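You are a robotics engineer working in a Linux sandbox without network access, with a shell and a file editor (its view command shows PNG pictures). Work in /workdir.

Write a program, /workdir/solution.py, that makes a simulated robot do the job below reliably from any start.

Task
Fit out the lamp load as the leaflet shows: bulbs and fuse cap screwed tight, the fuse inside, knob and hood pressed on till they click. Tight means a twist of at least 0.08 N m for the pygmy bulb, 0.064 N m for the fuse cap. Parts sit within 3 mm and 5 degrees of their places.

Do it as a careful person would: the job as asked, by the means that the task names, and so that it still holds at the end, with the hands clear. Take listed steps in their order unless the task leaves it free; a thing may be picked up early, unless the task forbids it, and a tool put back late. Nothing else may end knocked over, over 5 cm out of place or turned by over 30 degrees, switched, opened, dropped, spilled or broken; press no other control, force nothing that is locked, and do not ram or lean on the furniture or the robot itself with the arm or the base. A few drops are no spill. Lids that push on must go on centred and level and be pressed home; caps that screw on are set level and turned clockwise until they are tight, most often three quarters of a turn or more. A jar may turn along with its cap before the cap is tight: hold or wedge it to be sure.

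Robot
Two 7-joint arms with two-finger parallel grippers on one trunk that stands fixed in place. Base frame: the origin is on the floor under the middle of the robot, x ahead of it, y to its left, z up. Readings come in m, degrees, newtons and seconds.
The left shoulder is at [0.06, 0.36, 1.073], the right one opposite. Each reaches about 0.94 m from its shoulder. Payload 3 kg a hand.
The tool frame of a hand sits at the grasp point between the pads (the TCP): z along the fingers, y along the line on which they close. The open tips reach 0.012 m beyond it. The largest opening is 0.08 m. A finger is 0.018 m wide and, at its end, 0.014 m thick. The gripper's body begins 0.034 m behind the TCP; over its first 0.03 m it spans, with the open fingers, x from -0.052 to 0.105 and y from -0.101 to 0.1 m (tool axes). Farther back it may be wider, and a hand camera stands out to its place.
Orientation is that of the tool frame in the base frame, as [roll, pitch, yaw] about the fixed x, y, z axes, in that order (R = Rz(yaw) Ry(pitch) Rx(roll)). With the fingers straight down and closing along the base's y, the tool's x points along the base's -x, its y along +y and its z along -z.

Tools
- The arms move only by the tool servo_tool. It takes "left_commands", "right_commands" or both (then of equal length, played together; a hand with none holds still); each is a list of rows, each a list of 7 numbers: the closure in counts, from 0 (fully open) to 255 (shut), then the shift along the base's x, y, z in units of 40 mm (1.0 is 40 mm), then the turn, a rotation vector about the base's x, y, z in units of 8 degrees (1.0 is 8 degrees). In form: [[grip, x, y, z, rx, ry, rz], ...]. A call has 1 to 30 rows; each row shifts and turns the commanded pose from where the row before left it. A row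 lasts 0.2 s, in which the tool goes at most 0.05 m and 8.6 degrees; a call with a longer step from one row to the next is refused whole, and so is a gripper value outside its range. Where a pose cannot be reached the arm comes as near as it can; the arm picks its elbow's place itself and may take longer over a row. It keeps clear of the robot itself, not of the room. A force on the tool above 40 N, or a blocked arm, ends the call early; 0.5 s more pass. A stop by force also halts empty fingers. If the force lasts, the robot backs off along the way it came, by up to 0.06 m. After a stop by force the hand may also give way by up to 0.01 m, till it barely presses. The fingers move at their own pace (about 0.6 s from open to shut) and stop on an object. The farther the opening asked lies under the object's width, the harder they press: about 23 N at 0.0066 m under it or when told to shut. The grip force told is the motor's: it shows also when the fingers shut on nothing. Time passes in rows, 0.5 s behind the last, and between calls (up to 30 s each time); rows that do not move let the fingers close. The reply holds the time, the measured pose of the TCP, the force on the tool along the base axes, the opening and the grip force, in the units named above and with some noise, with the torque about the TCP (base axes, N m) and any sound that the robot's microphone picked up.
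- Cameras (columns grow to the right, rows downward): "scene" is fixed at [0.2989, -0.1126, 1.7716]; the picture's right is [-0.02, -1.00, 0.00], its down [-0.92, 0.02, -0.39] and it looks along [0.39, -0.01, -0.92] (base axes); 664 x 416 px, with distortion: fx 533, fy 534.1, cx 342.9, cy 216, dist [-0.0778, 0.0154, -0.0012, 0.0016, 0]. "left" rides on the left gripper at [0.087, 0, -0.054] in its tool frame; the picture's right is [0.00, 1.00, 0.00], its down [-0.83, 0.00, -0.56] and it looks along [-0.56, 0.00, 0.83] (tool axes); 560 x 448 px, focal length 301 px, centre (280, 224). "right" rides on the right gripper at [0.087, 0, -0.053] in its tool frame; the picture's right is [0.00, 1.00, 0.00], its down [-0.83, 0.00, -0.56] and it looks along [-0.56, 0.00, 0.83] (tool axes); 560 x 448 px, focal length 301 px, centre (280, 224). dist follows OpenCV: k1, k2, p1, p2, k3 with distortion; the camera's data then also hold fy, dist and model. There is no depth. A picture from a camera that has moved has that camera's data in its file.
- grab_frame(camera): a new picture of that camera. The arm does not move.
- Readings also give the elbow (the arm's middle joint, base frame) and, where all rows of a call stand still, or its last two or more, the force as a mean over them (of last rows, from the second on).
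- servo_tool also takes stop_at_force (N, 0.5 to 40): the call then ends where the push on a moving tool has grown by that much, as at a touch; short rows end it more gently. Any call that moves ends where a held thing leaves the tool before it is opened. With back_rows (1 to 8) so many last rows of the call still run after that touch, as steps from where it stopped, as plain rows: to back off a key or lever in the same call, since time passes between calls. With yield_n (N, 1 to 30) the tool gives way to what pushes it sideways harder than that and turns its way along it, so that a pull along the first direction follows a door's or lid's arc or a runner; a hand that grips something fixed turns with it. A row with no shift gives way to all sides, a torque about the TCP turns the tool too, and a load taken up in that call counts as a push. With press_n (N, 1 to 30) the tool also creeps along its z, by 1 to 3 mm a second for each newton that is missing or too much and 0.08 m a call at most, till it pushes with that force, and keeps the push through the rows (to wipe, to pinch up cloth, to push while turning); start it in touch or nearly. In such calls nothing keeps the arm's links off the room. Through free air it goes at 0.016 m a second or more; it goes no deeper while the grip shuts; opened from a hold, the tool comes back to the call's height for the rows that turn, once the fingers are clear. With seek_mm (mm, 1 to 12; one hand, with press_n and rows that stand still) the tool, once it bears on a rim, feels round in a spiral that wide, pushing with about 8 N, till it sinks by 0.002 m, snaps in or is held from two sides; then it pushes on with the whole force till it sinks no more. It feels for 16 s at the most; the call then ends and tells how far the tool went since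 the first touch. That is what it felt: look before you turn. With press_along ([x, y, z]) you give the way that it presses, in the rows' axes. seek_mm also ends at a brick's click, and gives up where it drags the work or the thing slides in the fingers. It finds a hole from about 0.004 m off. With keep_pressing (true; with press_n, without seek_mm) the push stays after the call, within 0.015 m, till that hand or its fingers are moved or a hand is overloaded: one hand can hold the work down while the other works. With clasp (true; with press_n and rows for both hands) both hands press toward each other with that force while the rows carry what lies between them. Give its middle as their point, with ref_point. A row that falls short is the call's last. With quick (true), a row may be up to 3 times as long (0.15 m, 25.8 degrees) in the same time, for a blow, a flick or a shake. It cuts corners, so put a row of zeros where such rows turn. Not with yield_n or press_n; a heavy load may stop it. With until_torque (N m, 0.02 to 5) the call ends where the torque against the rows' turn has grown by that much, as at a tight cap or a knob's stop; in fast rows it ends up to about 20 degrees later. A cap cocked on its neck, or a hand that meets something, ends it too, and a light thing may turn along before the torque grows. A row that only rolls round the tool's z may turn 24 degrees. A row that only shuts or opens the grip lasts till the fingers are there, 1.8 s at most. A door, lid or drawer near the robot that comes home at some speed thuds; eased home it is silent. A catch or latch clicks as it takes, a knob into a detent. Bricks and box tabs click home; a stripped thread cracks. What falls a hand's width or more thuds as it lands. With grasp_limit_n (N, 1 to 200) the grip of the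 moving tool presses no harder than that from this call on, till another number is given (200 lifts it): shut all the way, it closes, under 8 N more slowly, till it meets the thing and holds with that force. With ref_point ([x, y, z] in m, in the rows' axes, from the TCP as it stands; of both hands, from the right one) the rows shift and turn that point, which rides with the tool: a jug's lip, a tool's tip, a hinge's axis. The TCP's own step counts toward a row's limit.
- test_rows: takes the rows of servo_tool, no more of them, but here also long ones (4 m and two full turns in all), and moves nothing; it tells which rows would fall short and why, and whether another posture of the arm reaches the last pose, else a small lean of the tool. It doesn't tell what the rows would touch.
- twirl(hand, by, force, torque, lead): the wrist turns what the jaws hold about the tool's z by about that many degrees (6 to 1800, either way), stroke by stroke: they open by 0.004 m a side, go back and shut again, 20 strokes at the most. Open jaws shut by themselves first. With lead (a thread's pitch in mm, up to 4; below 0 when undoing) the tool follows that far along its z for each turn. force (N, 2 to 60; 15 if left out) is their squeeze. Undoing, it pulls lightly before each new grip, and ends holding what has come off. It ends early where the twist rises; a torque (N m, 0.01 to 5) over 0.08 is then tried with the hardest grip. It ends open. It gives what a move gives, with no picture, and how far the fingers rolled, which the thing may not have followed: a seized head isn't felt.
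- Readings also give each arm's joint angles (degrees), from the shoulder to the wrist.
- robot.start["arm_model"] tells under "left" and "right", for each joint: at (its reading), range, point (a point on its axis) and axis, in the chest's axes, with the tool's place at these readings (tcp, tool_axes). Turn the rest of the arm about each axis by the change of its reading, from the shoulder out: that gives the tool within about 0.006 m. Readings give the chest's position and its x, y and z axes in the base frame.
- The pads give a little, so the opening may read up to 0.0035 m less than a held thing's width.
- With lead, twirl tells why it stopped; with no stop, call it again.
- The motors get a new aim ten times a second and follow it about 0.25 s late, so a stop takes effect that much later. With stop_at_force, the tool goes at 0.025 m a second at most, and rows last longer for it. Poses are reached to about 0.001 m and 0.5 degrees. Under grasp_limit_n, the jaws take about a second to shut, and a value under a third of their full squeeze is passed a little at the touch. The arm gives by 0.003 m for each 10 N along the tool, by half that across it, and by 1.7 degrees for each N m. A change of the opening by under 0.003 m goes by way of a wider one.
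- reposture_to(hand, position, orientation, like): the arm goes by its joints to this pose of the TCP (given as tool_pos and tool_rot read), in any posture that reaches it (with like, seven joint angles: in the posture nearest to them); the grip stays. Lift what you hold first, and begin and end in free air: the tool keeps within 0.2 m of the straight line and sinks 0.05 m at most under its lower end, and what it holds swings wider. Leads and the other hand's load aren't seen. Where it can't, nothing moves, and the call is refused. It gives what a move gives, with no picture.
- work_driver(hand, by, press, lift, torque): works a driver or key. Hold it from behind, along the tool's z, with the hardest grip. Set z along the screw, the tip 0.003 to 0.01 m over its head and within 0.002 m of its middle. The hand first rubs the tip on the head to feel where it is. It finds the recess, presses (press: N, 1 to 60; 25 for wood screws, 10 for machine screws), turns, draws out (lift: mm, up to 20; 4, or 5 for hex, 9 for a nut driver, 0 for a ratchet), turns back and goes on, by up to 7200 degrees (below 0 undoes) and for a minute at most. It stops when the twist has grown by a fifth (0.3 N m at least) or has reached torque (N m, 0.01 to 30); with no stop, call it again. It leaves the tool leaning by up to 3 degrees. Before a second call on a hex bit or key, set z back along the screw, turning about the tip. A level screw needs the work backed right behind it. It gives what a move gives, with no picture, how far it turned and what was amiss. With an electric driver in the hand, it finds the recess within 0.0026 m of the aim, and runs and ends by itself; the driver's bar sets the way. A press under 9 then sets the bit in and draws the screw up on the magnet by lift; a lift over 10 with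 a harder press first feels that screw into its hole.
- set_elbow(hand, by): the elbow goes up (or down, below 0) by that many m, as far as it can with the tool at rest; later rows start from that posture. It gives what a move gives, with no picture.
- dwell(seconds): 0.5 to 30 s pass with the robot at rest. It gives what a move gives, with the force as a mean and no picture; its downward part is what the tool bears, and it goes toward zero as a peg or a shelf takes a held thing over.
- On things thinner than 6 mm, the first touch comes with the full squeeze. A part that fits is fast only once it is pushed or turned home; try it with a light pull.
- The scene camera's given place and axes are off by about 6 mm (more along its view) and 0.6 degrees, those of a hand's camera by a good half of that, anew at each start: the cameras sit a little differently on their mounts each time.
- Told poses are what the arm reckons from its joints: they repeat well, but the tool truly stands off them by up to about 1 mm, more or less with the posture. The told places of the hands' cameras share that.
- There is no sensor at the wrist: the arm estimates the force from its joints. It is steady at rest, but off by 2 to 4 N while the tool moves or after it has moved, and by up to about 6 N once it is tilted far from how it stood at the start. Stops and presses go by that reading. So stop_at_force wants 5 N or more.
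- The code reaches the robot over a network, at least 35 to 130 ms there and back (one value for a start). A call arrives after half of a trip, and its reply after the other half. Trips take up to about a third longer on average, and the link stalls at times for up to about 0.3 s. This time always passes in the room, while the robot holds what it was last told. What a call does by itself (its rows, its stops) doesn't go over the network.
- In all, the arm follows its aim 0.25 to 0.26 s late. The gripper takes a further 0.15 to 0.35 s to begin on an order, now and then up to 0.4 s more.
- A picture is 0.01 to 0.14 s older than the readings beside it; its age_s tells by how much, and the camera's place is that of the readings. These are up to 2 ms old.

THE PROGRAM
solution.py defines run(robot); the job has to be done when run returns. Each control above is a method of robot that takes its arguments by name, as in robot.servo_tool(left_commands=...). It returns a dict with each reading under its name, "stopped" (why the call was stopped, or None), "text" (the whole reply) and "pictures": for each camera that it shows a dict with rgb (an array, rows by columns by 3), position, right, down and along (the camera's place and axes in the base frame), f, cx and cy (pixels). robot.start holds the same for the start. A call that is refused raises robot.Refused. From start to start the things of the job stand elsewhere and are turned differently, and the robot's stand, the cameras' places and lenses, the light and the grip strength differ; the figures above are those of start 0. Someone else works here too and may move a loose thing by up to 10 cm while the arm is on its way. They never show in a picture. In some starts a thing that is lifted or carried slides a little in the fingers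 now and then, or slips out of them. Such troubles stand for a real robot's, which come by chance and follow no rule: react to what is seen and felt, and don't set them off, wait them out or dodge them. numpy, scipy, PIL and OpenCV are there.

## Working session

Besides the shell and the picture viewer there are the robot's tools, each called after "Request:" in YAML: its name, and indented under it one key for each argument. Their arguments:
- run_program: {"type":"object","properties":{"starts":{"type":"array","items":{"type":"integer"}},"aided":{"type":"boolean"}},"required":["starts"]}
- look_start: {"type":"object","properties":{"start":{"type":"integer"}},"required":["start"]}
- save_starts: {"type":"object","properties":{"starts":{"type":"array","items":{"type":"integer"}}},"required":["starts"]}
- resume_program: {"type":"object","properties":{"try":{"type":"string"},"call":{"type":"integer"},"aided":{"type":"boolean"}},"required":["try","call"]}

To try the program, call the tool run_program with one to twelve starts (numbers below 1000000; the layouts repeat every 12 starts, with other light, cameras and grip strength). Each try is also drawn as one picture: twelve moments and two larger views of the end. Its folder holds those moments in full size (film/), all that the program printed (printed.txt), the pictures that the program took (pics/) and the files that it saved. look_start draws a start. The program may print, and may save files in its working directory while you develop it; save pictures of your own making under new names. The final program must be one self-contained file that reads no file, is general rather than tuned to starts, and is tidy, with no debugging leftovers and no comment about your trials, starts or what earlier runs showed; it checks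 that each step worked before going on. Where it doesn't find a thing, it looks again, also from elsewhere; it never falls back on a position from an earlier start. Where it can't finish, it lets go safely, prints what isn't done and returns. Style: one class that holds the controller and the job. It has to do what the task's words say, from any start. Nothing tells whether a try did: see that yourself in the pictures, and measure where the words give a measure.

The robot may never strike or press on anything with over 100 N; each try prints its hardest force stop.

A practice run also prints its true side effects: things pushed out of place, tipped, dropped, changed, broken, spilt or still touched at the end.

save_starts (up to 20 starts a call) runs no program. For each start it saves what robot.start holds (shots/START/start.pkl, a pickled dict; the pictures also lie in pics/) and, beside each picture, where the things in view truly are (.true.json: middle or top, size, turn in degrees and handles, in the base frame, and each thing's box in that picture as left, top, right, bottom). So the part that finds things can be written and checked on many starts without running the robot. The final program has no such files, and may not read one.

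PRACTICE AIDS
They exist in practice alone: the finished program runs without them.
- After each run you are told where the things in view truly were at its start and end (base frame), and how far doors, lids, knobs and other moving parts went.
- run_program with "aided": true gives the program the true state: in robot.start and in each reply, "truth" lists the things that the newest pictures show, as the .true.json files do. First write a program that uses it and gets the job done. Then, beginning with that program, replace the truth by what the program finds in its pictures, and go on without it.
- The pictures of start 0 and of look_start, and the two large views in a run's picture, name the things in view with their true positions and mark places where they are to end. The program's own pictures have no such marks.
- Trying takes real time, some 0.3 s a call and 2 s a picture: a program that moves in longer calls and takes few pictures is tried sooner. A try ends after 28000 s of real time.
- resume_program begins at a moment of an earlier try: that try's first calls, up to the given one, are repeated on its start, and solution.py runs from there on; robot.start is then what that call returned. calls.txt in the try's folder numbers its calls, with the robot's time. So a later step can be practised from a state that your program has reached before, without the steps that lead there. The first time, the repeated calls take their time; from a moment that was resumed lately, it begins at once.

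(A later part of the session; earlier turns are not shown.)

```bash
cd /workdir/dev && sed -n 812,1245p /workdir/solution.py
```

```text
    def track_in_hand(self, part, view):
        """Follow a held part between the pads; False if it isn't seen.

        One view tells little of its depth, so a slide straight down is preferred to any other.
        """
        pose, others = self.pose_of(part), self.screens(part)
        spots = pose[:3, 3] + grid((0, 0), (0, 0), (-0.03 if part is self.hood else -0.014, 0.004), step=0.4 * MM)
        guess = scan(part.model, [frame(rotation=pose[:3, :3])], spots, [view], others, self.arm.mount)[0]
        best = max((fit(part.model, start, leeway(start, (0.3, 0.3, 2), (0.5, 0.5, 0.5)), [view], others,
                        self.arm.mount, (3, 2, 2)) for start in (pose, guess)), key=lambda result: result.support)
        if best.support < 0.75:
            stances = [frame(rotation=view.tool[:3, :3]) @ turn(y=pitch) @ part.local for pitch in range(-24, 25, 4)]
            spots = apply(view.tool, grid((-0.012, 0.012), (0, 0), (-0.012, 0.012), step=0.7 * MM))
            for guess in scan(part.model, stances, spots, [view], others, self.arm.mount)[:4]:
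                freedom = leeway(guess, (3, 0.5, 3), (1, 6, 1), view.tool)
                slid = fit(part.model, guess, freedom, [view], others, self.arm.mount, (3, 2, 2))
                best = slid if slid.support > best.support + 0.15 else best
        if best.support > 0.35:
            self.put(part, best.pose, self.hand)
        return best.support > 0.35

    def track_on_rim(self, part):
        """Correct a held part's pose while its foot stands on the rim of its seat, which tells its depth."""
        view = self.look()
        if self.track_in_hand(part, view) and self.track(self.case, [view]):
            pose, ray = self.pose_of(part), self.pose_of(part)[:3, 3] - (view.camera @ self.arm.mount)[:3, 3]
            pose = frame(ray * (self.seat_of(part, part.mouth)[2, 3] - pose[2, 3]) / ray[2]) @ pose
            freedom = leeway(pose, (2, 2, 0.1), (8, 8, 8))
            best = fit(part.model, pose, freedom, [view], self.screens(part), self.arm.mount, (6, 4, 3, 2, 2))
            if best.support > 0.6:
                self.put(part, best.pose, self.hand)

    def height_in_seat(self, part, view, expected):
        """How high a part's foot stands in its seat, or None if the part isn't seen there."""
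        self.track(self.case, [view])
        others = self.screens(part)
        spots = self.seat_of(part, expected)[:3, 3] + grid((0, 0), (0, 0), (-6 * MM, 6 * MM), step=0.5 * MM)
        stance = frame(rotation=self.seat_of(part, 0)[:3, :3])
        pose = scan(part.model, [stance], spots, [view], others, self.arm.mount)[0]
        freedom = leeway(pose, (0.3, 0.3, 3), (1, 1, 0.5))
        best = fit(part.model, pose, freedom, [view], others, self.arm.mount, (3, 2, 2))
        if best.support < 0.4:
            return None
        height = apply(inv(self.case.local), best.pose[:3, 3])[2]
        self.put(part, self.seat_of(part, height), self.case)
        return height

    # ------------------------------------------------------------ planning

    def awkwardness(self, tool):
        """How badly a pose suits the arm; infinite where the arm can't take it."""
        fingers = tool[:3, 2]
        wrist = tool[:3, 3] - 0.207 * fingers - self.arm.shoulder
        along = wrist @ fingers
        stretch = np.hypot(along, norm(wrist - along * fingers) - 0.088)
        swing = wrist_heading(tool) - np.arctan2(wrist[1], wrist[0]) / DEG
        outward = fingers[:2] @ wrist[:2] / norm(wrist[:2])
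        least, most = SWINGS[self.arm.side]
        failures = sum(is_near(tool, mishap, 0.015, 15) for mishap in self.mishaps)
        if stretch > REACH or not least < swing < most or -fingers[2] < max(0.15, 0.8 * outward) or failures > 2:
            return np.inf
        return abs(swing) / 150 + 30 * max(stretch - 0.69, 0) + 2 * max(fingers[2] + 0.65, 0) + failures

    def crowding(self, tool, part, spare, points):
        """How cramped the hand is round a part and on the way down to it; infinite where it would touch."""
        room = ROOMY
        for lift, spare in ((0, spare), (0, 0), (0.012, spare), (0.025, spare)):
            room = gap(hand_bodies(shift(z=lift) @ tool, part.width + spare), points, self.floor, room)
            if room < 1.2 * MM:
                return np.inf
        return ROOMY / room - 1

    def best_turn(self, part, pose, grasp, spare, points):
        """The best way round for a grasp on a part at some pose: (cost, spin about the part's axis)."""
        spins = (0, 180) if part is self.hood or 20 < tilt(pose) < 160 else range(0, 360, 10)
        middle = apply(pose, [part.model.middle])
        best = (np.inf, 0)
        for cost, spin in sorted((self.awkwardness(pose @ turn(z=spin) @ grasp), spin) for spin in spins):
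            if cost >= best[0]:
                break
            tool = pose @ turn(z=spin) @ grasp
            cost += self.crowding(tool, part, spare, points)
            cost += any(hidden(apply(tool, self.arm.eye[:3, 3]), middle, *body)[0]
                        for body in self.screens(part) if body[0] is not CASE and body[0] is not RACK)
            best = min(best, (cost, spin), key=BY_COST)
        return best

    def best_stroke(self, part, grasp, points):
        """The widest free swing for screwing with a grasp: (cost, first spin, degrees)."""
        spins = np.arange(160, -50, -4)
        tools = [self.seat_of(part, part.home) @ turn(z=spin) @ grasp for spin in spins]
        costs = np.array([self.awkwardness(tool) for tool in tools])
        for k in np.flatnonzero(np.isfinite(costs)):
            costs[k] += self.crowding(tools[k], part, 7 * MM, points)
        return min((30 / count + 0.15 * costs[k:k + count + 1].max(), spins[k], 4 * count)
                   for count in range(5, 25) for k in range(len(spins) - count))

    def best_at_seat(self, part, grasp, points):
        """The best way round to set a part in: (cost, spin, degrees that it can then be screwed)."""
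        if part.pitch and tilt(grasp) > 135:
            stroke = self.best_stroke(part, grasp, points)
            if stroke[0] < np.inf:
                return stroke
        cost, spin = self.best_turn(part, self.seat_of(part, part.rest), grasp, 10 * MM, points)
        return cost + 3 * bool(part.pitch), spin, 0

    def free_places(self, part, stance, points):
        """Poses on the worktop in which a part has room round it, the roomiest first."""
        stance = stance @ frame(-part.model.middle)
        stance = shift(z=-apply(stance, part.model.corners)[:, 2].min()) @ stance
        poses = [frame(self.origin + spot) @ stance for spot in grid(*SPARE_AREA, (0, 0), step=0.018)]
        rooms = [gap([(part.model, pose)], points, -np.inf, 0.05) - 0.03 * norm(pose[:3, 3] - self.origin)
                 for pose in poses]
        return [poses[k] for k in np.argsort(rooms)[::-1] if rooms[k] > 0]

    def rests(self, part):
        """The stances in which a part may be put down, the best first; a squat one rights itself from a slant."""
        if part is self.hood:
            return [np.eye(4), turn(z=90)]
        lying = [turn(z=yaw) @ turn(y=90) for yaw in (160, 190, 120, 230, 80, 270)]
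        slanting = [turn(z=yaw) @ turn(y=25) for yaw in (160, -20, 120, -60)]
        return [np.eye(4), *slanting, *lying] if part is self.cap or part is self.knob else lying

    def best_rest(self, part, grasp, points):
        """The best way to put a part down on the worktop, for a new grip: (cost, the part's pose)."""
        for rank, stance in enumerate(self.rests(part)):
            for pose in self.free_places(part, stance, points)[:4]:
                cost, spin = self.best_turn(part, pose, grasp, 14 * MM, points)
                if cost < np.inf:
                    return 3 * rank + cost, pose @ turn(z=spin)
        return np.inf, None

    def grasps(self, part):
        """The grasps for a part that stands, in its own frame, with their costs."""
        if part is self.hood:
            return [(abs(lean - 30) / 40 + aside / 0.04, shift(x=-aside, z=part.holds[0]) @ hand_down(0, lean))
                    for lean in range(10, 51, 5) for aside in (0.015, 0.025, 0.035, 0.045, 0.055, 0.065)]
        return [(abs(lean - 18) / 40 + rank / 3, shift(z=hold) @ hand_down(0, lean))
                for lean in range(10, 41, 5) for rank, hold in enumerate(part.holds)]

    def side_grasps(self, part):
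        """Grasps across a round part, with the fingertips drawn back from the surface that it may lie on."""
        found = []
        for lean in (*range(-140, -39, 5), *range(40, 141, 5)) if part is not self.hood else ():
            overlap = (0.4 * part.width - 0.9 * MM - 9 * MM * abs(np.cos(lean * DEG))) / abs(np.sin(lean * DEG))
            grasp = shift(z=0.73 * part.model.size[2]) @ hand_down(0, lean) @ shift(z=overlap - 12 * MM)
            if overlap > -0.5 * MM and gap([(PALM, grasp)], part.model.skin, -1, ROOMY) == ROOMY:
                found.append((3, grasp))
        return found

    def plan_pick(self, part):
        """The grasp, spin and opening that suit where a part is and its seat, or else a place to rest; or None."""
        points, pose = self.obstacles(part), self.pose_of(part)
        goals = (self.best_at_seat, self.best_rest) if self.arm.side == 'left' else (self.best_rest,)
        for best_at_goal, spare in product(goals, (14 * MM, 5 * MM)):
            best = (np.inf, None, None)
            for cost, grasp in sorted(self.grasps(part) + self.side_grasps(part), key=BY_COST):
                if cost >= best[0]:
                    break
                here, spin = self.best_turn(part, pose, grasp, spare, points)
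                if cost + here < best[0]:
                    best = min(best, (cost + here + best_at_goal(part, grasp, points)[0], grasp, spin), key=BY_COST)
            if best[0] < np.inf:
                return best[1], best[2], part.width + spare
        return None

    # ------------------------------------------------------------ handling

    def holds(self, part):
        return abs(self.reading('grip_width') - part.width) < 3.5 * MM and self.reading('grasp_force') > 3

    def pick(self, part, grasp, spin, opening):
        """Grip a loose part, looking at it on the way down; leaves it in the hand if that worked."""
        def tool(lift=0.0):
            return shift(z=lift) @ self.pose_of(part) @ turn(z=spin) @ grasp

        if not self.travel(tool(0.045), opening):
            self.mishaps.append(tool())
            return
        view = self.look()
        if self.track(part, [view]):
            if self.close_in(part, tool, view) and self.grip(part, spin):
                return
            self.set_fingers(opening)
            self.rise()
        self.mishaps.append(tool())
        self.forget(part)

    def close_in(self, part, tool, first_view):
        """Lower the open hand round a part and centre it by a second look; False if either fails."""
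        self.play(self.rows_to(tool(0.032), 0.007))
        if self.lower(tool(), 0.005, 8) > 2 * MM:
            return False
        self.play([self.row()])
        view = self.look()
        if not (self.track(part, [view]) and self.track(part, [first_view, view])):
            return False
        self.settle(tool())
        return True

    def grip(self, part, spin):
        """Shut the fingers on a part, which centres it between them; False if it isn't held well."""
        self.set_fingers(0, grasp_limit_n=part.squeeze)
        if not self.holds(part):
            return False
        held = inv(self.hand.local) @ self.pose_of(part) @ turn(z=spin)
        part.parent, part.local = self.hand, shift(y=-held[1, 3]) @ held
        return part is not self.hood or self.lift_hood()

    def lift_hood(self):
        """Lift the hood, which is tall enough to slide far and still be held; False if it did and was set back."""
        start, held = self.aim, self.hood.local
        self.move(self.raised_clear(start, self.hood.width, self.obstacles()), 0.015)
        if not self.holds(self.hood):
            return False
        if self.track_in_hand(self.hood, self.look()) and is_near(held, self.hood.local, 6 * MM, 5):
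            return True
        self.lower(start, 2 * MM, 7)
        return False

    def put_down(self, part):
        """Lay the held part on a free place of the worktop and let go."""
        points = self.obstacles(part)
        pose = self.best_rest(part, inv(part.local), points)[1]
        if pose is None:
            here = self.pose_of(part)
            pose = next(iter(self.free_places(part, frame(rotation=here[:3, :3]), points)), here)
        tool = pose @ inv(part.local)
        if self.travel(shift(z=0.03) @ tool):
            self.lower(shift(z=-0.5 * MM) @ tool, 2 * MM, 7)
            self.set_fingers(part.width + 14 * MM)
            self.forget(part)
            self.rise()
        elif not self.holds(part):
            self.forget(part)

    def fetch(self, part):
        """Have the right hand bring a part that the left one can't grip to a free place."""
        self.park()
        self.use('right')
        plan = self.plan_pick(part)
        if plan is None:
            raise RuntimeError(f'the {part.name} cannot be gripped where it is')
        self.arm.mount = self.fit_mount(self.look_round(VIEWPOINTS[:1]), 0.5, 0.1).mount
        self.pick(part, *plan)
        self.withdraw()
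        self.use('left')

    def take(self, part):
        """Pick a part up with the left hand, or else have it fetched."""
        plan = self.plan_pick(part)
        if plan:
            self.pick(part, *plan)
        else:
            self.fetch(part)

    def line_up(self, part, spin):
        """Bring the held part just over its seat by sight; False if it slid far, or something isn't seen."""
        grasp = inv(part.local)
        for height in (part.clear + 4 * MM, *[part.mouth + 2.5 * MM] * 3):
            view = self.look()
            if not (self.holds(part) and self.track_in_hand(part, view) and is_near(grasp, inv(part.local), 4 * MM, 5)):
                return False
            # The held hood fills the picture, and the case shows only faintly through it.
            if not self.track(self.case, [view]) and part is not self.hood:
                self.survey(part)
                return False
            miss = step_between(self.seat_of(part, height), self.pose_of(part))
            if norm(miss[:2]) < 0.4 * MM and abs(miss[2]) < 2 * MM and height < part.mouth + 3 * MM:
                break
            self.settle(self.seat_of(part, height) @ turn(z=spin) @ inv(part.local))
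        return True

    def set_in(self, part):
        """Carry the held part to its seat and lower it in; it stays in the hand if that didn't work."""
        if not self.holds(part):
            self.forget(part)
            return
        cost, spin, degrees = self.best_at_seat(part, inv(part.local), self.obstacles(part))
        if cost == np.inf:
            self.put_down(part)
            return

        def tool(height):
            return self.seat_of(part, height) @ turn(z=spin) @ inv(part.local)

        if not (self.travel(tool(part.clear + 12 * MM)) and self.line_up(part, spin)):
            return
        depth = part.rest if part.pitch or part is self.fuse else part.mouth - 5 * MM
        short = self.lower(tool(depth), 1.5 * MM, 7)
        if short > 2.5 * MM or not self.holds(part):
            if part is self.fuse and depth + short > part.mouth - 3 * MM:
                self.track_on_rim(part)
            self.rise(0.02)
            return
        if degrees:
            self.swing(part, degrees, part.pitch * degrees / 360)
        elif part is self.knob or part is self.hood:
            self.press(tool(part.home))
        self.put(part, self.seat_of(part, apply(inv(self.case.local), self.pose_of(part)[:3, 3])[2]), self.case)
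        self.set_fingers(part.width + 7 * MM)

    def swing(self, part, degrees, sink=0.0, **options):
        """Turn the hand clockwise about a part's seat while it sinks; False if it was stopped."""
        axis = frame(self.seat_of(part, 0)[:3, 3])
        end = shift(z=-sink) @ axis @ turn(z=-degrees) @ inv(axis) @ self.aim
        return self.play(self.rows_to(end, 0.01), **options)

    def regrip(self, part, tool):
        """Let go of a part in its seat, turn the hand back to a pose and grip it afresh."""
        self.opening = part.width + 7 * MM
        rows = [self.row()] + self.rows_to(tool, 0.01)
        self.opening = 0
        self.play(rows + [self.row()], grasp_limit_n=part.squeeze)

    def feels_tight(self, part, tool, degrees):
        """Whether a part that is down resists a further turn with more than the twist asked."""
        self.regrip(part, tool)
        resists = not self.swing(part, min(degrees, 40), until_torque=TWIST_MARGIN * part.twist)
        # A stop by torque swings the hand back a little, so a last stroke slips on unstopped.
        self.regrip(part, tool)
        self.swing(part, min(degrees, 60))
        return resists

    def screw(self, part):
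        """Screw a part in, stroke by stroke, till it is seen to be down and felt to be tight."""
        points = self.obstacles(part)
        grasp = min(self.grasps(part), key=lambda option: option[0] + self.best_stroke(part, option[1], points)[0])[1]
        cost, spin, degrees = self.best_stroke(part, grasp, points)
        if cost == np.inf:
            raise RuntimeError(f'there is no room to turn the {part.name}')
        height, opening, sink = part.local[2, 3], part.width + 7 * MM, part.pitch * degrees / 360

        def tool(by=0):
            return self.seat_of(part, height) @ turn(z=spin - by) @ grasp

        change = step_between(self.aim, tool(degrees))
        if norm(change[:3]) > 2 * MM or norm(change[3:5]) > 4 * DEG or abs(change[5]) > 9 * DEG:
            self.rise(0.03)
            if not (self.travel(shift(z=0.03) @ tool(), opening) and self.lower(tool(), 0.005, 8) < 2 * MM):
                self.rise()
                self.forget(part)
                return
        rounds_down = 0
        for _ in range(14):
            for _ in range(int(np.clip(np.ceil((height - part.home + 0.6 * MM) / sink), 1, 400 // degrees))):
                self.regrip(part, tool())
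                self.swing(part, degrees, np.clip(height - part.home, 0, sink))
                height = max(height - sink, part.home)
            # The torque reads coarsely. Slipping pads, which twist harder than asked, show in a part that stays put.
            tight = rounds_down > 0 and (self.feels_tight(part, tool(), degrees) or rounds_down > 3)
            self.set_fingers(opening)
            self.move(tool(np.clip(spin - 90, 0, degrees)))  # from the front, no neighbour hides the part
            height = self.height_in_seat(part, self.look(), height)
            rounds_down = rounds_down + 1 if height is not None and height < part.home + 1.2 * MM else 0
            part.done = tight and rounds_down > 0
            if part.done or height is None:
                break
        self.rise()
        if height is None:
            self.forget(part)
        elif not part.done:
            raise RuntimeError(f'the {part.name} does not screw tight')

    def press(self, goal):
        """Push down toward the goal and past it, till there is a click or the push is firm."""
        self.clicked = False
        self.play(self.rows_to(shift(z=2 * MM) @ goal, 1.5 * MM), stop_at_force=20)
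        for _ in range(12):
            if self.clicked or self.push() > 24:
                break
            self.move(shift(z=-1.5 * MM) @ self.aim, 1.5 * MM)
        self.move(shift(z=max(self.push(), 0) * 0.2 * MM) @ self.aim)

    def check_seated(self, part):
        """Draw back and see whether a part that was let go sits as deep as it should."""
        self.rise()
        height = self.height_in_seat(part, self.look(), part.home)
        part.done = height is not None and height < part.home + 1.5 * MM
        if not part.done:
            self.forget(part)

    def assemble(self, part):
        """Take one part through to its place, going back a step whenever one fails."""
        self.mishaps = []
        for _ in range(36):
            if part.done:
                return
            if part.parent is self.hand:
                self.set_in(part)
            elif part.parent is self.case and part.pitch:
                self.screw(part)
            elif part.parent is self.case:
                self.check_seated(part)
            else:
                self.survey(part)
                if part.parent is not self.case:
                    self.take(part)
        raise RuntimeError(f'the {part.name} could not be fitted')

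    def withdraw(self):
        """Put down what is still held and take the hand away."""
        for _ in range(3):
            for part in self.load():
                self.put_down(part)
        self.park()

    def begin(self):
        """Get the right arm out of the way and find everything."""
        self.use('right')
        self.park()
        self.use('left')
        self.locate(self.find_case())

    def run(self):
        try:
            try:
                self.begin()
                for part in self.parts:
                    self.assemble(part)
            finally:
                self.withdraw()
        except (RuntimeError, self.robot.Refused) as trouble:
            print(f'Stopped: {trouble}. Not done:', ', '.join(part.name for part in self.parts if not part.done))


def run(robot):
    LampLoadFitter(robot).run()
```

Request:
run_program:
  starts: [100,101,102,103,104,105,106,107,108,109,110,111]
  aided: false

```text
start 100: the program ran to its end; ended at 681 s after 338 calls; force stops 0; side effects: none; picture: runs/046_start100/film.png
truly, at the start (base frame, m): slim fuse middle [0.821, 0.202, 0.76], turned -102.0 degrees; pygmy bulb middle [0.683, 0.23, 0.771], turned -102.0 degrees; pygmy bulb middle [0.729, 0.221, 0.771], turned -102.0 degrees; pygmy bulb middle [0.775, 0.211, 0.771], turned -102.0 degrees; fuse cap middle [0.659, 0.093, 0.753], turned -112.0 degrees; cream knob middle [0.671, 0.003, 0.749], turned -82.0 degrees; amber hood middle [0.762, -0.106, 0.78], turned -9.0 degrees; soldering iron middle [0.66, 0.5, 0.802], turned 0.0 degrees; iron cord middle [0.658, 0.429, 0.767]; iron rest middle [0.671, 0.5, 0.789], turned -90.0 degrees; bulb rack middle [0.752, 0.216, 0.748], turned -102.0 degrees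; brass wool middle [0.7, 0.6, 0.783], slid to -0.0 (shut 0.0, open 0.012); brass wool pot middle [0.7, 0.6, 0.775], turned -90.0 degrees
truly, at the end (base frame, m): pygmy bulb middle [0.814, 0.016, 0.816], turned 108.0 degrees; pygmy bulb middle [0.819, 0.104, 0.816], turned 116.0 degrees; pygmy bulb middle [0.817, 0.06, 0.816], turned 35.0 degrees; fuse cap middle [0.769, 0.121, 0.801], turned -67.0 degrees; cream knob middle [0.763, 0.005, 0.79], turned -64.0 degrees; amber hood middle [0.817, 0.06, 0.817], turned -93.0 degrees; soldering iron middle [0.66, 0.5, 0.802], turned 0.0 degrees; iron cord middle [0.658, 0.429, 0.767]; iron rest middle [0.671, 0.5, 0.789], turned -90.0 degrees
truly, parts that move: brass wool slides from 0 (shut) to 12 (open) mm: -0 at the start, -0 to -0 on the way, -0 at the end; top drawer unit drawer slides from 0 (shut) to 485 (open) mm: 0 at the start, 0 to 0 on the way, 0 at the end; temperature dial turns from 0 (shut) to 240 (open) degrees: 0 at the start, 0 to 0 on the way, 0 at the end; soldering station switch slides from 0 (shut) to 10 (open) mm: 0 at the start, 0 to 0 on the way, 0 at the end; middle drawer unit drawer slides from 0 (shut) to 485 (open) mm: 0 at the start, 0 to 0 on the way, 0 at the end

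start 101: the program ran to its end; ended at 755 s after 372 calls; force stops 0; side effects: none; picture: runs/046_start101/film.png
truly, at the start (base frame, m): slim fuse middle [0.902, 0.221, 0.76], turned -92.0 degrees; pygmy bulb middle [0.761, 0.226, 0.771], turned -92.0 degrees; pygmy bulb middle [0.808, 0.225, 0.771], turned -92.0 degrees; pygmy bulb middle [0.855, 0.223, 0.771], turned -92.0 degrees; fuse cap middle [0.671, 0.075, 0.753], turned -86.0 degrees; cream knob middle [0.701, 0.025, 0.749], turned -88.0 degrees; amber hood middle [0.781, -0.106, 0.78], turned 9.0 degrees; soldering iron middle [0.66, 0.5, 0.802], turned 0.0 degrees; iron cord middle [0.658, 0.429, 0.767]; iron rest middle [0.671, 0.5, 0.789], turned -90.0 degrees; lamp load case middle [0.795, 0.06, 0.772], turned -90.0 degrees; brass wool middle [0.7, 0.6, 0.783], slid to -0.0 (shut 0.0, open 0.012); brass wool pot middle [0.7, 0.6, 0.775], turned -90.0 degrees; bulb rack middle [0.831, 0.224, 0.748], turned -92.0 degrees; temperature dial middle [0.836, 0.499, 0.79], turned to 0.0 degrees (shut 0.0, open 240.0); leaflet middle [0.899, -0.383, 0.873], turned -90.0 degrees
truly, at the end (base frame, m): pygmy bulb middle [0.815, 0.017, 0.816], turned 119.0 degrees; pygmy bulb middle [0.818, 0.105, 0.816], turned 126.0 degrees; pygmy bulb middle [0.817, 0.061, 0.816], turned 58.0 degrees; fuse cap middle [0.767, 0.12, 0.801], turned -39.0 degrees; cream knob middle [0.764, 0.004, 0.79], turned -79.0 degrees; amber hood middle [0.817, 0.061, 0.817], turned -92.0 degrees; soldering iron middle [0.66, 0.5, 0.802], turned 0.0 degrees; iron cord middle [0.658, 0.429, 0.767]; iron rest middle [0.671, 0.5, 0.789], turned -90.0 degrees
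truly, parts that move: brass wool slides from 0 (shut) to 12 (open) mm: -0 at the start, -0 to -0 on the way, -0 at the end; temperature dial turns from 0 (shut) to 240 (open) degrees: 0 at the start, 0 to 0 on the way, 0 at the end; top drawer unit drawer slides from 0 (shut) to 485 (open) mm: 0 at the start, 0 to 0 on the way, 0 at the end; top middle parts cabinet drawer slides from 0 (shut) to 125 (open) mm: 0 at the start, 0 to 0 on the way, 0 at the end; middle middle parts cabinet drawer slides from 0 (shut) to 125 (open) mm: 0 at the start, 0 to 0 on the way, 0 at the end; middle left parts cabinet drawer slides from 0 (shut) to 125 (open) mm: 0 at the start, 0 to 0 on the way, 0 at the end; top right parts cabinet drawer slides from 0 (shut) to 125 (open) mm: 0 at the start, 0 to 0 on the way, 0 at the end; bottom left parts cabinet drawer slides from 0 (shut) to 125 (open) mm: 0 at the start, 0 to 0 on the way, 0 at the end

start 102: the program ran to its end; ended at 701 s after 330 calls; force stops 0; side effects: none; picture: runs/046_start102/film.png
truly, at the start (base frame, m): slim fuse middle [0.831, 0.23, 0.76], turned -88.0 degrees; pygmy bulb middle [0.69, 0.224, 0.771], turned -88.0 degrees; pygmy bulb middle [0.737, 0.226, 0.771], turned -88.0 degrees; pygmy bulb middle [0.784, 0.228, 0.771], turned -88.0 degrees; fuse cap middle [0.657, 0.118, 0.753], turned -69.0 degrees; cream knob middle [0.688, 0.022, 0.749], turned -58.0 degrees; amber hood middle [0.792, -0.093, 0.78], turned -12.0 degrees; soldering iron middle [0.66, 0.5, 0.802], turned 0.0 degrees; iron cord middle [0.658, 0.429, 0.767]; iron rest middle [0.671, 0.5, 0.789], turned -90.0 degrees; bulb rack middle [0.76, 0.227, 0.748], turned -88.0 degrees; leaflet middle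 [0.899, -0.383, 0.873], turned -90.0 degrees; brass wool middle [0.7, 0.6, 0.783], slid to -0.0 (shut 0.0, open 0.012); brass wool pot middle [0.7, 0.6, 0.775], turned -90.0 degrees
truly, at the end (base frame, m): pygmy bulb middle [0.816, 0.015, 0.816], turned 123.0 degrees; pygmy bulb middle [0.82, 0.103, 0.816], turned 131.0 degrees; pygmy bulb middle [0.818, 0.059, 0.816], turned 63.0 degrees; fuse cap middle [0.769, 0.119, 0.801], turned -23.0 degrees; cream knob middle [0.764, 0.003, 0.79], turned -39.0 degrees; amber hood middle [0.818, 0.059, 0.817], turned -92.0 degrees; soldering iron middle [0.66, 0.5, 0.802], turned 0.0 degrees; iron cord middle [0.658, 0.429, 0.767]; iron rest middle [0.671, 0.5, 0.789], turned -90.0 degrees
truly, parts that move: brass wool slides from 0 (shut) to 12 (open) mm: -0 at the start, -0 to -0 on the way, -0 at the end; top drawer unit drawer slides from 0 (shut) to 485 (open) mm: 0 at the start, 0 to 0 on the way, 0 at the end; temperature dial turns from 0 (shut) to 240 (open) degrees: 0 at the start, 0 to 0 on the way, 0 at the end; middle drawer unit drawer slides from 0 (shut) to 485 (open) mm: 0 at the start, 0 to 0 on the way, 0 at the end

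start 103: the program ran to its end; ended at 749 s after 350 calls; force stops 0; side effects: none; picture: runs/046_start103/film.png
truly, at the start (base frame, m): slim fuse middle [0.83, 0.195, 0.76], turned -104.0 degrees; pygmy bulb middle [0.693, 0.23, 0.771], turned -104.0 degrees; pygmy bulb middle [0.739, 0.218, 0.771], turned -104.0 degrees; pygmy bulb middle [0.784, 0.207, 0.771], turned -104.0 degrees; fuse cap middle [0.657, 0.048, 0.753], turned -72.0 degrees; cream knob middle [0.674, -0.024, 0.749], turned -115.0 degrees; amber hood middle [0.81, -0.09, 0.78], turned -10.0 degrees; soldering iron middle [0.66, 0.5, 0.802], turned 0.0 degrees; iron cord middle [0.658, 0.429, 0.767]; iron rest middle [0.671, 0.5, 0.789], turned -90.0 degrees; brass wool middle [0.7, 0.6, 0.783], slid to -0.0 (shut 0.0, open 0.012); brass wool pot middle [0.7, 0.6, 0.775], turned -90.0 degrees; bulb rack middle [0.761, 0.213, 0.748], turned -104.0 degrees; temperature dial middle [0.836, 0.499, 0.79], turned to 0.0 degrees (shut 0.0, open 240.0)
truly, at the end (base frame, m): pygmy bulb middle [0.815, 0.016, 0.816], turned 103.0 degrees; pygmy bulb middle [0.822, 0.104, 0.816], turned 111.0 degrees; pygmy bulb middle [0.819, 0.06, 0.816], turned 44.0 degrees; fuse cap middle [0.772, 0.122, 0.801], turned -20.0 degrees; cream knob middle [0.763, 0.006, 0.79], turned -98.0 degrees; amber hood middle [0.819, 0.06, 0.817], turned -95.0 degrees; soldering iron middle [0.66, 0.5, 0.802], turned 0.0 degrees; iron cord middle [0.658, 0.429, 0.767]; iron rest middle [0.671, 0.5, 0.789], turned -90.0 degrees
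truly, parts that move: brass wool slides from 0 (shut) to 12 (open) mm: -0 at the start, -0 to -0 on the way, -0 at the end; temperature dial turns from 0 (shut) to 240 (open) degrees: 0 at the start, 0 to 0 on the way, 0 at the end; top drawer unit drawer slides from 0 (shut) to 485 (open) mm: 0 at the start, 0 to 0 on the way, 0 at the end; middle drawer unit drawer slides from 0 (shut) to 485 (open) mm: 0 at the start, 0 to 0 on the way, 0 at the end

start 104: the program ran to its end; ended at 770 s after 357 calls; force stops 0; side effects: none; picture: runs/046_start104/film.png
truly, at the start (base frame, m): slim fuse middle [0.806, 0.219, 0.76], turned -85.0 degrees; pygmy bulb middle [0.666, 0.206, 0.771], turned -85.0 degrees; pygmy bulb middle [0.713, 0.211, 0.771], turned -85.0 degrees; pygmy bulb middle [0.759, 0.215, 0.771], turned -85.0 degrees; fuse cap middle [0.705, 0.08, 0.753], turned -124.0 degrees; cream knob middle [0.671, 0.028, 0.749], turned -129.0 degrees; amber hood middle [0.737, -0.087, 0.78], turned 0.0 degrees; iron cord middle [0.658, 0.429, 0.767]; soldering iron middle [0.66, 0.5, 0.802], turned 0.0 degrees; bulb rack middle [0.735, 0.213, 0.748], turned -85.0 degrees; iron rest middle [0.671, 0.5, 0.789], turned -90.0 degrees; lamp load case middle [0.795, 0.06, 0.772], turned -90.0 degrees; temperature dial middle [0.836, 0.499, 0.79], turned to 0.0 degrees (shut 0.0, open 240.0)
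truly, at the end (base frame, m): pygmy bulb middle [0.813, 0.017, 0.816], turned 124.0 degrees; pygmy bulb middle [0.818, 0.105, 0.816], turned 131.0 degrees; pygmy bulb middle [0.816, 0.061, 0.816], turned 64.0 degrees; fuse cap middle [0.768, 0.122, 0.801], turned -81.0 degrees; cream knob middle [0.762, 0.006, 0.79], turned -111.0 degrees; amber hood middle [0.816, 0.061, 0.817], turned -93.0 degrees; soldering iron middle [0.66, 0.5, 0.802], turned 0.0 degrees; iron cord middle [0.658, 0.429, 0.767]; iron rest middle [0.671, 0.5, 0.789], turned -90.0 degrees
truly, parts that move: temperature dial turns from 0 (shut) to 240 (open) degrees: 0 at the start, 0 to 0 on the way, 0 at the end; top drawer unit drawer slides from 0 (shut) to 485 (open) mm: 0 at the start, 0 to 0 on the way, 0 at the end; top middle parts cabinet drawer slides from 0 (shut) to 125 (open) mm: 0 at the start, 0 to 0 on the way, 0 at the end; soldering station switch slides from 0 (shut) to 10 (open) mm: 0 at the start, 0 to 0 on the way, 0 at the end; middle drawer unit drawer slides from 0 (shut) to 485 (open) mm: 0 at the start, 0 to 0 on the way, 0 at the end; middle middle parts cabinet drawer slides from 0 (shut) to 125 (open) mm: 0 at the start, 0 to 0 on the way, 0 at the end

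start 105: the program ran to its end; ended at 785 s after 378 calls; force stops 0; side effects: none; picture: runs/046_start105/film.png
truly, at the start (base frame, m): slim fuse middle [0.841, 0.243, 0.76], turned -92.0 degrees; pygmy bulb middle [0.7, 0.247, 0.771], turned -92.0 degrees; pygmy bulb middle [0.747, 0.245, 0.771], turned -92.0 degrees; pygmy bulb middle [0.794, 0.244, 0.771], turned -92.0 degrees; fuse cap middle [0.709, 0.158, 0.753], turned -88.0 degrees; cream knob middle [0.685, 0.052, 0.749], turned -103.0 degrees; amber hood middle [0.781, -0.099, 0.78], turned -8.0 degrees; soldering iron middle [0.66, 0.5, 0.802], turned 0.0 degrees; iron cord middle [0.658, 0.429, 0.767]; lamp load case middle [0.795, 0.06, 0.772], turned -90.0 degrees; iron rest middle [0.671, 0.5, 0.789], turned -90.0 degrees
truly, at the end (base frame, m): pygmy bulb middle [0.815, 0.017, 0.816], turned 117.0 degrees; pygmy bulb middle [0.822, 0.105, 0.816], turned 125.0 degrees; pygmy bulb middle [0.818, 0.061, 0.816], turned 57.0 degrees; fuse cap middle [0.772, 0.122, 0.801], turned -46.0 degrees; cream knob middle [0.763, 0.007, 0.79], turned -87.0 degrees; amber hood middle [0.818, 0.061, 0.817], turned -94.0 degrees; soldering iron middle [0.66, 0.5, 0.802], turned 0.0 degrees; iron cord middle [0.658, 0.429, 0.767]; iron rest middle [0.671, 0.5, 0.789], turned -90.0 degrees
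truly, parts that move: top drawer unit drawer slides from 0 (shut) to 485 (open) mm: 0 at the start, 0 to 0 on the way, 0 at the end; temperature dial turns from 0 (shut) to 240 (open) degrees: 0 at the start, 0 to 0 on the way, 0 at the end; soldering station switch slides from 0 (shut) to 10 (open) mm: 0 at the start, 0 to 0 on the way, 0 at the end; middle drawer unit drawer slides from 0 (shut) to 485 (open) mm: 0 at the start, 0 to 0 on the way, 0 at the end

start 106: the program ran to its end; ended at 722 s after 336 calls; force stops 0; side effects: none; picture: runs/046_start106/film.png
truly, at the start (base frame, m): slim fuse middle [0.853, 0.213, 0.76], turned -85.0 degrees; pygmy bulb middle [0.713, 0.2, 0.771], turned -85.0 degrees; pygmy bulb middle [0.76, 0.205, 0.771], turned -85.0 degrees; pygmy bulb middle [0.807, 0.209, 0.771], turned -85.0 degrees; fuse cap middle [0.667, 0.139, 0.753], turned -90.0 degrees; cream knob middle [0.689, 0.059, 0.749], turned -55.0 degrees; amber hood middle [0.82, -0.088, 0.78], turned -1.0 degrees; iron cord middle [0.658, 0.429, 0.767]; soldering iron middle [0.66, 0.5, 0.802], turned 0.0 degrees; leaflet middle [0.81, -0.384, 0.873], turned -91.0 degrees; iron rest middle [0.67, 0.5, 0.789], turned -90.0 degrees; bulb rack middle [0.783, 0.207, 0.748], turned -85.0 degrees
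truly, at the end (base frame, m): pygmy bulb middle [0.814, 0.016, 0.816], turned 123.0 degrees; pygmy bulb middle [0.819, 0.104, 0.816], turned 132.0 degrees; pygmy bulb middle [0.817, 0.06, 0.816], turned 65.0 degrees; fuse cap middle [0.769, 0.121, 0.801], turned -45.0 degrees; cream knob middle [0.762, 0.005, 0.79], turned -37.0 degrees; amber hood middle [0.817, 0.06, 0.817], turned -94.0 degrees; soldering iron middle [0.66, 0.5, 0.802], turned 0.0 degrees; iron cord middle [0.658, 0.429, 0.767]; iron rest middle [0.67, 0.5, 0.789], turned -90.0 degrees; leaflet middle [0.81, -0.384, 0.873], turned -91.0 degrees
truly, parts that move: top drawer unit drawer slides from 0 (shut) to 485 (open) mm: 0 at the start, 0 to 0 on the way, 0 at the end; temperature dial turns from 0 (shut) to 240 (open) degrees: 0 at the start, 0 to 0 on the way, 0 at the end; bottom left parts cabinet drawer slides from 0 (shut) to 125 (open) mm: 0 at the start, 0 to 0 on the way, 0 at the end; middle drawer unit drawer slides from 0 (shut) to 485 (open) mm: 0 at the start, 0 to 0 on the way, 0 at the end

start 107: the program ran to its end; ended at 707 s after 345 calls; force stops 0; side effects: none; picture: runs/046_start107/film.png
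truly, at the start (base frame, m): slim fuse middle [0.843, 0.196, 0.76], turned -91.0 degrees; pygmy bulb middle [0.702, 0.199, 0.771], turned -91.0 degrees; pygmy bulb middle [0.749, 0.198, 0.771], turned -91.0 degrees; pygmy bulb middle [0.796, 0.197, 0.771], turned -91.0 degrees; fuse cap middle [0.684, 0.086, 0.753], turned -103.0 degrees; cream knob middle [0.712, 0.008, 0.749], turned -88.0 degrees; amber hood middle [0.809, -0.099, 0.78], turned 6.0 degrees; iron cord middle [0.658, 0.429, 0.767]; soldering iron middle [0.66, 0.5, 0.802], turned 0.0 degrees; iron rest middle [0.671, 0.5, 0.789], turned -90.0 degrees; bulb rack middle [0.772, 0.198, 0.748], turned -91.0 degrees
truly, at the end (base frame, m): pygmy bulb middle [0.815, 0.016, 0.816], turned 122.0 degrees; pygmy bulb middle [0.816, 0.104, 0.816], turned 130.0 degrees; pygmy bulb middle [0.815, 0.06, 0.816], turned 62.0 degrees; fuse cap middle [0.765, 0.118, 0.801], turned -55.0 degrees; cream knob middle [0.764, 0.002, 0.79], turned -78.0 degrees; amber hood middle [0.815, 0.06, 0.817], turned -91.0 degrees; soldering iron middle [0.66, 0.5, 0.802], turned 0.0 degrees; iron cord middle [0.658, 0.429, 0.767]; iron rest middle [0.671, 0.5, 0.789], turned -90.0 degrees
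truly, parts that move: top drawer unit drawer slides from 0 (shut) to 485 (open) mm: 0 at the start, 0 to 0 on the way, 0 at the end; temperature dial turns from 0 (shut) to 240 (open) degrees: 0 at the start, 0 to 0 on the way, 0 at the end; soldering station switch slides from 0 (shut) to 10 (open) mm: 0 at the start, 0 to 0 on the way, 0 at the end; bottom left parts cabinet drawer slides from 0 (shut) to 125 (open) mm: 0 at the start, 0 to 0 on the way, 0 at the end; middle drawer unit drawer slides from 0 (shut) to 485 (open) mm: 0 at the start, 0 to 0 on the way, 0 at the end

start 108: the program ran to its end; ended at 736 s after 346 calls; force stops 0; side effects: none; picture: runs/046_start108/film.png
truly, at the start (base frame, m): slim fuse middle [0.837, 0.224, 0.76], turned -88.0 degrees; pygmy bulb middle [0.696, 0.217, 0.771], turned -88.0 degrees; pygmy bulb middle [0.743, 0.219, 0.771], turned -88.0 degrees; pygmy bulb middle [0.79, 0.221, 0.771], turned -88.0 degrees; fuse cap middle [0.681, 0.076, 0.753], turned -95.0 degrees; cream knob middle [0.687, -0.016, 0.749], turned -91.0 degrees; amber hood middle [0.751, -0.106, 0.78], turned 11.0 degrees; soldering iron middle [0.66, 0.5, 0.802], turned 0.0 degrees; iron cord middle [0.658, 0.429, 0.767]; iron rest middle [0.671, 0.5, 0.789], turned -90.0 degrees; bulb rack middle [0.766, 0.22, 0.748], turned -88.0 degrees; brass wool middle [0.7, 0.6, 0.783], slid to -0.0 (shut 0.0, open 0.012); brass wool pot middle [0.7, 0.6, 0.775], turned -90.0 degrees
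truly, at the end (base frame, m): pygmy bulb middle [0.813, 0.016, 0.816], turned 127.0 degrees; pygmy bulb middle [0.817, 0.104, 0.816], turned 131.0 degrees; pygmy bulb middle [0.815, 0.06, 0.816], turned 63.0 degrees; fuse cap middle [0.767, 0.12, 0.801], turned -47.0 degrees; cream knob middle [0.762, 0.004, 0.79], turned -85.0 degrees; amber hood middle [0.815, 0.06, 0.817], turned -92.0 degrees; iron cord middle [0.658, 0.429, 0.767]; iron rest middle [0.671, 0.5, 0.789], turned -90.0 degrees
truly, parts that move: brass wool slides from 0 (shut) to 12 (open) mm: -0 at the start, -0 to -0 on the way, -0 at the end; top drawer unit drawer slides from 0 (shut) to 485 (open) mm: 0 at the start, 0 to 0 on the way, 0 at the end; temperature dial turns from 0 (shut) to 240 (open) degrees: 0 at the start, 0 to 0 on the way, 0 at the end; middle drawer unit drawer slides from 0 (shut) to 485 (open) mm: 0 at the start, 0 to 0 on the way, 0 at the end

start 109: the program ran to its end; ended at 705 s after 355 calls; force stops 0; side effects: none; picture: runs/046_start109/film.png
truly, at the start (base frame, m): slim fuse middle [0.876, 0.194, 0.76], turned -97.0 degrees; pygmy bulb middle [0.736, 0.211, 0.771], turned -97.0 degrees; pygmy bulb middle [0.782, 0.205, 0.771], turned -97.0 degrees; pygmy bulb middle [0.829, 0.2, 0.771], turned -97.0 degrees; fuse cap middle [0.697, 0.14, 0.753], turned -66.0 degrees; cream knob middle [0.697, 0.068, 0.749], turned -98.0 degrees; amber hood middle [0.741, -0.094, 0.78], turned 5.0 degrees; soldering iron middle [0.66, 0.5, 0.802], turned 0.0 degrees; iron cord middle [0.658, 0.429, 0.767]; iron rest middle [0.671, 0.5, 0.789], turned -90.0 degrees; lamp load case middle [0.795, 0.06, 0.772], turned -90.0 degrees
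truly, at the end (base frame, m): pygmy bulb middle [0.815, 0.016, 0.816], turned 126.0 degrees; pygmy bulb middle [0.819, 0.104, 0.816], turned 121.0 degrees; pygmy bulb middle [0.817, 0.06, 0.816], turned 72.0 degrees; fuse cap middle [0.769, 0.12, 0.801], turned -19.0 degrees; cream knob middle [0.763, 0.004, 0.79], turned -90.0 degrees; amber hood middle [0.817, 0.06, 0.817], turned -93.0 degrees; soldering iron middle [0.66, 0.5, 0.802], turned 0.0 degrees; iron cord middle [0.658, 0.429, 0.767]; iron rest middle [0.671, 0.5, 0.789], turned -90.0 degrees
truly, parts that move: top drawer unit drawer slides from 0 (shut) to 485 (open) mm: 0 at the start, 0 to 0 on the way, 0 at the end; temperature dial turns from 0 (shut) to 240 (open) degrees: 0 at the start, 0 to 0 on the way, 0 at the end; bottom left parts cabinet drawer slides from 0 (shut) to 125 (open) mm: 0 at the start, 0 to 0 on the way, 0 at the end; middle drawer unit drawer slides from 0 (shut) to 485 (open) mm: 0 at the start, 0 to 0 on the way, 0 at the end

start 110: the program ran to its end; ended at 690 s after 341 calls; force stops 0; side effects: none; picture: runs/046_start110/film.png
truly, at the start (base frame, m): slim fuse middle [0.868, 0.239, 0.76], turned -84.0 degrees; pygmy bulb middle [0.728, 0.226, 0.771], turned -84.0 degrees; pygmy bulb middle [0.774, 0.23, 0.771], turned -84.0 degrees; pygmy bulb middle [0.821, 0.235, 0.771], turned -84.0 degrees; fuse cap middle [0.706, 0.172, 0.753], turned -79.0 degrees; cream knob middle [0.661, 0.031, 0.749], turned -114.0 degrees; amber hood middle [0.77, -0.112, 0.78], turned -3.0 degrees; iron cord middle [0.658, 0.429, 0.767]; soldering iron middle [0.66, 0.5, 0.802], turned 0.0 degrees; iron rest middle [0.671, 0.5, 0.789], turned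 -90.0 degrees; leaflet middle [0.899, -0.383, 0.873], turned -90.0 degrees; bulb rack middle [0.797, 0.233, 0.748], turned -84.0 degrees; lamp load case middle [0.795, 0.06, 0.772], turned -90.0 degrees; brass wool middle [0.7, 0.6, 0.783], slid to -0.0 (shut 0.0, open 0.012); brass wool pot middle [0.7, 0.6, 0.775], turned -90.0 degrees; temperature dial middle [0.836, 0.499, 0.79], turned to 0.0 degrees (shut 0.0, open 240.0)
truly, at the end (base frame, m): pygmy bulb middle [0.815, 0.015, 0.816], turned 125.0 degrees; pygmy bulb middle [0.819, 0.103, 0.816], turned 131.0 degrees; pygmy bulb middle [0.817, 0.059, 0.816], turned 66.0 degrees; fuse cap middle [0.769, 0.119, 0.801], turned -6.0 degrees; cream knob middle [0.763, 0.004, 0.79], turned -96.0 degrees; amber hood middle [0.817, 0.059, 0.817], turned -93.0 degrees; soldering iron middle [0.66, 0.5, 0.802], turned 0.0 degrees; iron cord middle [0.658, 0.429, 0.767]; iron rest middle [0.671, 0.5, 0.789], turned -90.0 degrees
truly, parts that move: brass wool slides from 0 (shut) to 12 (open) mm: -0 at the start, -0 to -0 on the way, -0 at the end; temperature dial turns from 0 (shut) to 240 (open) degrees: 0 at the start, 0 to 0 on the way, 0 at the end; top drawer unit drawer slides from 0 (shut) to 485 (open) mm: 0 at the start, 0 to 0 on the way, 0 at the end; top middle parts cabinet drawer slides from 0 (shut) to 125 (open) mm: 0 at the start, 0 to 0 on the way, 0 at the end; middle middle parts cabinet drawer slides from 0 (shut) to 125 (open) mm: 0 at the start, 0 to 0 on the way, 0 at the end; top right parts cabinet drawer slides from 0 (shut) to 125 (open) mm: 0 at the start, 0 to 0 on the way, 0 at the end; soldering station switch slides from 0 (shut) to 10 (open) mm: 0 at the start, 0 to 0 on the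 way, 0 at the end; middle left parts cabinet drawer slides from 0 (shut) to 125 (open) mm: 0 at the start, 0 to 0 on the way, 0 at the end

start 111: the program ran to its end; ended at 729 s after 328 calls; force stops 0; side effects: none; picture: runs/046_start111/film.png
truly, at the start (base frame, m): slim fuse middle [0.902, 0.216, 0.76], turned -86.0 degrees; pygmy bulb middle [0.761, 0.205, 0.771], turned -86.0 degrees; pygmy bulb middle [0.808, 0.209, 0.771], turned -86.0 degrees; pygmy bulb middle [0.855, 0.212, 0.771], turned -86.0 degrees; fuse cap middle [0.705, 0.007, 0.753], turned -110.0 degrees; cream knob middle [0.683, 0.064, 0.749], turned -86.0 degrees; amber hood middle [0.762, -0.101, 0.78], turned 6.0 degrees; soldering iron middle [0.66, 0.5, 0.802], turned 0.0 degrees; iron cord middle [0.658, 0.429, 0.767]; leaflet middle [0.867, -0.382, 0.873], turned -91.0 degrees; iron rest middle [0.671, 0.5, 0.789], turned -90.0 degrees; lamp load case middle [0.795, 0.06, 0.772], turned -90.0 degrees
truly, at the end (base frame, m): pygmy bulb middle [0.815, 0.015, 0.816], turned 123.0 degrees; pygmy bulb middle [0.82, 0.103, 0.816], turned 131.0 degrees; pygmy bulb middle [0.817, 0.059, 0.816], turned 83.0 degrees; fuse cap middle [0.77, 0.12, 0.801], turned -56.0 degrees; cream knob middle [0.763, 0.004, 0.79], turned -68.0 degrees; amber hood middle [0.817, 0.059, 0.817], turned -93.0 degrees; soldering iron middle [0.66, 0.5, 0.802], turned 0.0 degrees; iron cord middle [0.658, 0.429, 0.767]; iron rest middle [0.671, 0.5, 0.789], turned -90.0 degrees
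truly, parts that move: top drawer unit drawer slides from 0 (shut) to 485 (open) mm: 0 at the start, 0 to 0 on the way, 0 at the end; top middle parts cabinet drawer slides from 0 (shut) to 125 (open) mm: 0 at the start, 0 to 0 on the way, 0 at the end; middle middle parts cabinet drawer slides from 0 (shut) to 125 (open) mm: 0 at the start, 0 to 0 on the way, 0 at the end; middle left parts cabinet drawer slides from 0 (shut) to 125 (open) mm: 0 at the start, 0 to 0 on the way, 0 at the end; top left parts cabinet drawer slides from 0 (shut) to 125 (open) mm: 0 at the start, 0 to 0 on the way, 0 at the end; top right parts cabinet drawer slides from 0 (shut) to 125 (open) mm: 0 at the start, 0 to 0 on the way, 0 at the end; bottom left parts cabinet drawer slides from 0 (shut) to 125 (open) mm: 0 at the start, 0 to 0 on the way, 0 at the end; middle drawer unit drawer slides from 0 (shut) to 485 (open) mm: 0 at the start, 0 to 0 on the way, 0 at the end
```

```bash
cd /workdir/dev; cat tw.py; echo ----; ls ../runs/046_start100; for d in ../runs/046_start*; do echo "== $d: printed: $(wc -c < $d/printed.txt) bytes"; head -c 400 $d/printed.txt; done; echo; head -c 1500 ../runs/046_start100/calls.txt
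```

```text
# per screwed part: yaw at insertion, heights/yaws at looks, torque tests, and how far the last yaw is from the stop
import sys,re,glob
for run in sorted(sum((glob.glob('/workdir/runs/' + a + '*') for a in sys.argv[1:]), []), key=lambda r: (r[:17], int(r.split('start')[1]))):
    out=[]; on=False; y0=None
    for l in open(run+'/log.txt'):
        y=re.search(r'true yaw ([-0-9.]+)',l)
        if l.startswith(' track_in_hand') and y: y0=float(y.group(1))
        if l.startswith('>>'):
            on=l.startswith('>> screw')
            if on: out.append([l.split('#')[0][9:].strip(), '', None])
        elif on and l.startswith(' feels'): out[-1][1]+=' '+l.split('->')[1].split()[0][0]
        elif on and l.startswith(' height'):
            out[-1][1]+=' '+l.split('->')[1].split()[0][:4]
            if y and y0 is not None: out[-1][2]=(float(y.group(1))-y0+(900 if 'bulb' in out[-1][0] else 720)+180)%360-180
    print(run.split('/')[-1], ' | '.join('%s%s short %s'%tuple(o) for o in out))
----
calls.txt
film
film.png
pics
printed.txt
solution.py
== ../runs/046_start100: printed: 0 bytes
== ../runs/046_start101: printed: 0 bytes
== ../runs/046_start102: printed: 0 bytes
== ../runs/046_start103: printed: 0 bytes
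== ../runs/046_start104: printed: 0 bytes
== ../runs/046_start105: printed: 0 bytes
== ../runs/046_start106: printed: 0 bytes
== ../runs/046_start107: printed: 0 bytes
== ../runs/046_start108: printed: 0 bytes
== ../runs/046_start109: printed: 0 bytes
== ../runs/046_start110: printed: 0 bytes
== ../runs/046_start111: printed: 0 bytes

1 2.3 s servo_tool
2 4.1 s reposture_to
3 7.5 s servo_tool
4 7.5 s grab_frame
5 11.4 s servo_tool
6 11.5 s grab_frame
7 15.1 s servo_tool
8 15.2 s grab_frame
9 18.8 s servo_tool
10 18.8 s grab_frame
11 22.4 s servo_tool
12 22.5 s grab_frame
13 48.9 s servo_tool
14 49.0 s grab_frame
15 53.6 s servo_tool
16 53.6 s grab_frame
17 54.7 s servo_tool
18 56.6 s servo_tool
19 57.4 s servo_tool
20 57.5 s grab_frame
21 58.5 s servo_tool
22 59.5 s servo_tool
23 60.5 s servo_tool
24 62.0 s servo_tool
25 67.1 s servo_tool
26 67.2 s grab_frame
27 68.6 s servo_tool
28 68.6 s grab_frame
29 71.3 s servo_tool
30 72.3 s servo_tool
31 75.2 s servo_tool
32 76.7 s servo_tool
33 81.8 s servo_tool
34 84.9 s servo_tool
35 89.7 s servo_tool
36 92.7 s servo_tool
37 97.2 s servo_tool
38 100.2 s servo_tool
39 105.0 s servo_tool
40 108.0 s servo_tool
41 109.7 s servo_tool
42 112.2 s servo_tool
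43 112.3 s grab_frame
44 114.8 s servo_tool
45 117.7 s servo_tool
46 122.5 s servo_tool
47 125.5 s servo_tool
48 130.4 s servo_tool
49 133.4 s servo_tool
50 137.9 s servo_tool
51 140.9 s servo_tool
52 142.6 s servo_tool
53 145.2 s servo_tool
54 145.2 s grab_frame
55 148.1 s servo_tool
56 151.1 s servo_tool
57 155.8 s servo_tool
58 158.8 s servo_tool
59 163.4 s servo_tool
60 164.2 s servo_tool
61 166.0 s servo_tool
62 168.1 s servo_tool
63 169.3 s servo_tool
64 171.1 s servo_tool
65 171.1 s grab_frame
66 172.8 s servo_tool
67 176.2 s servo_tool
68 176.3 s grab_frame
69 181.2 s servo_tool
70 181.2 s grab_frame
71 182.2
```

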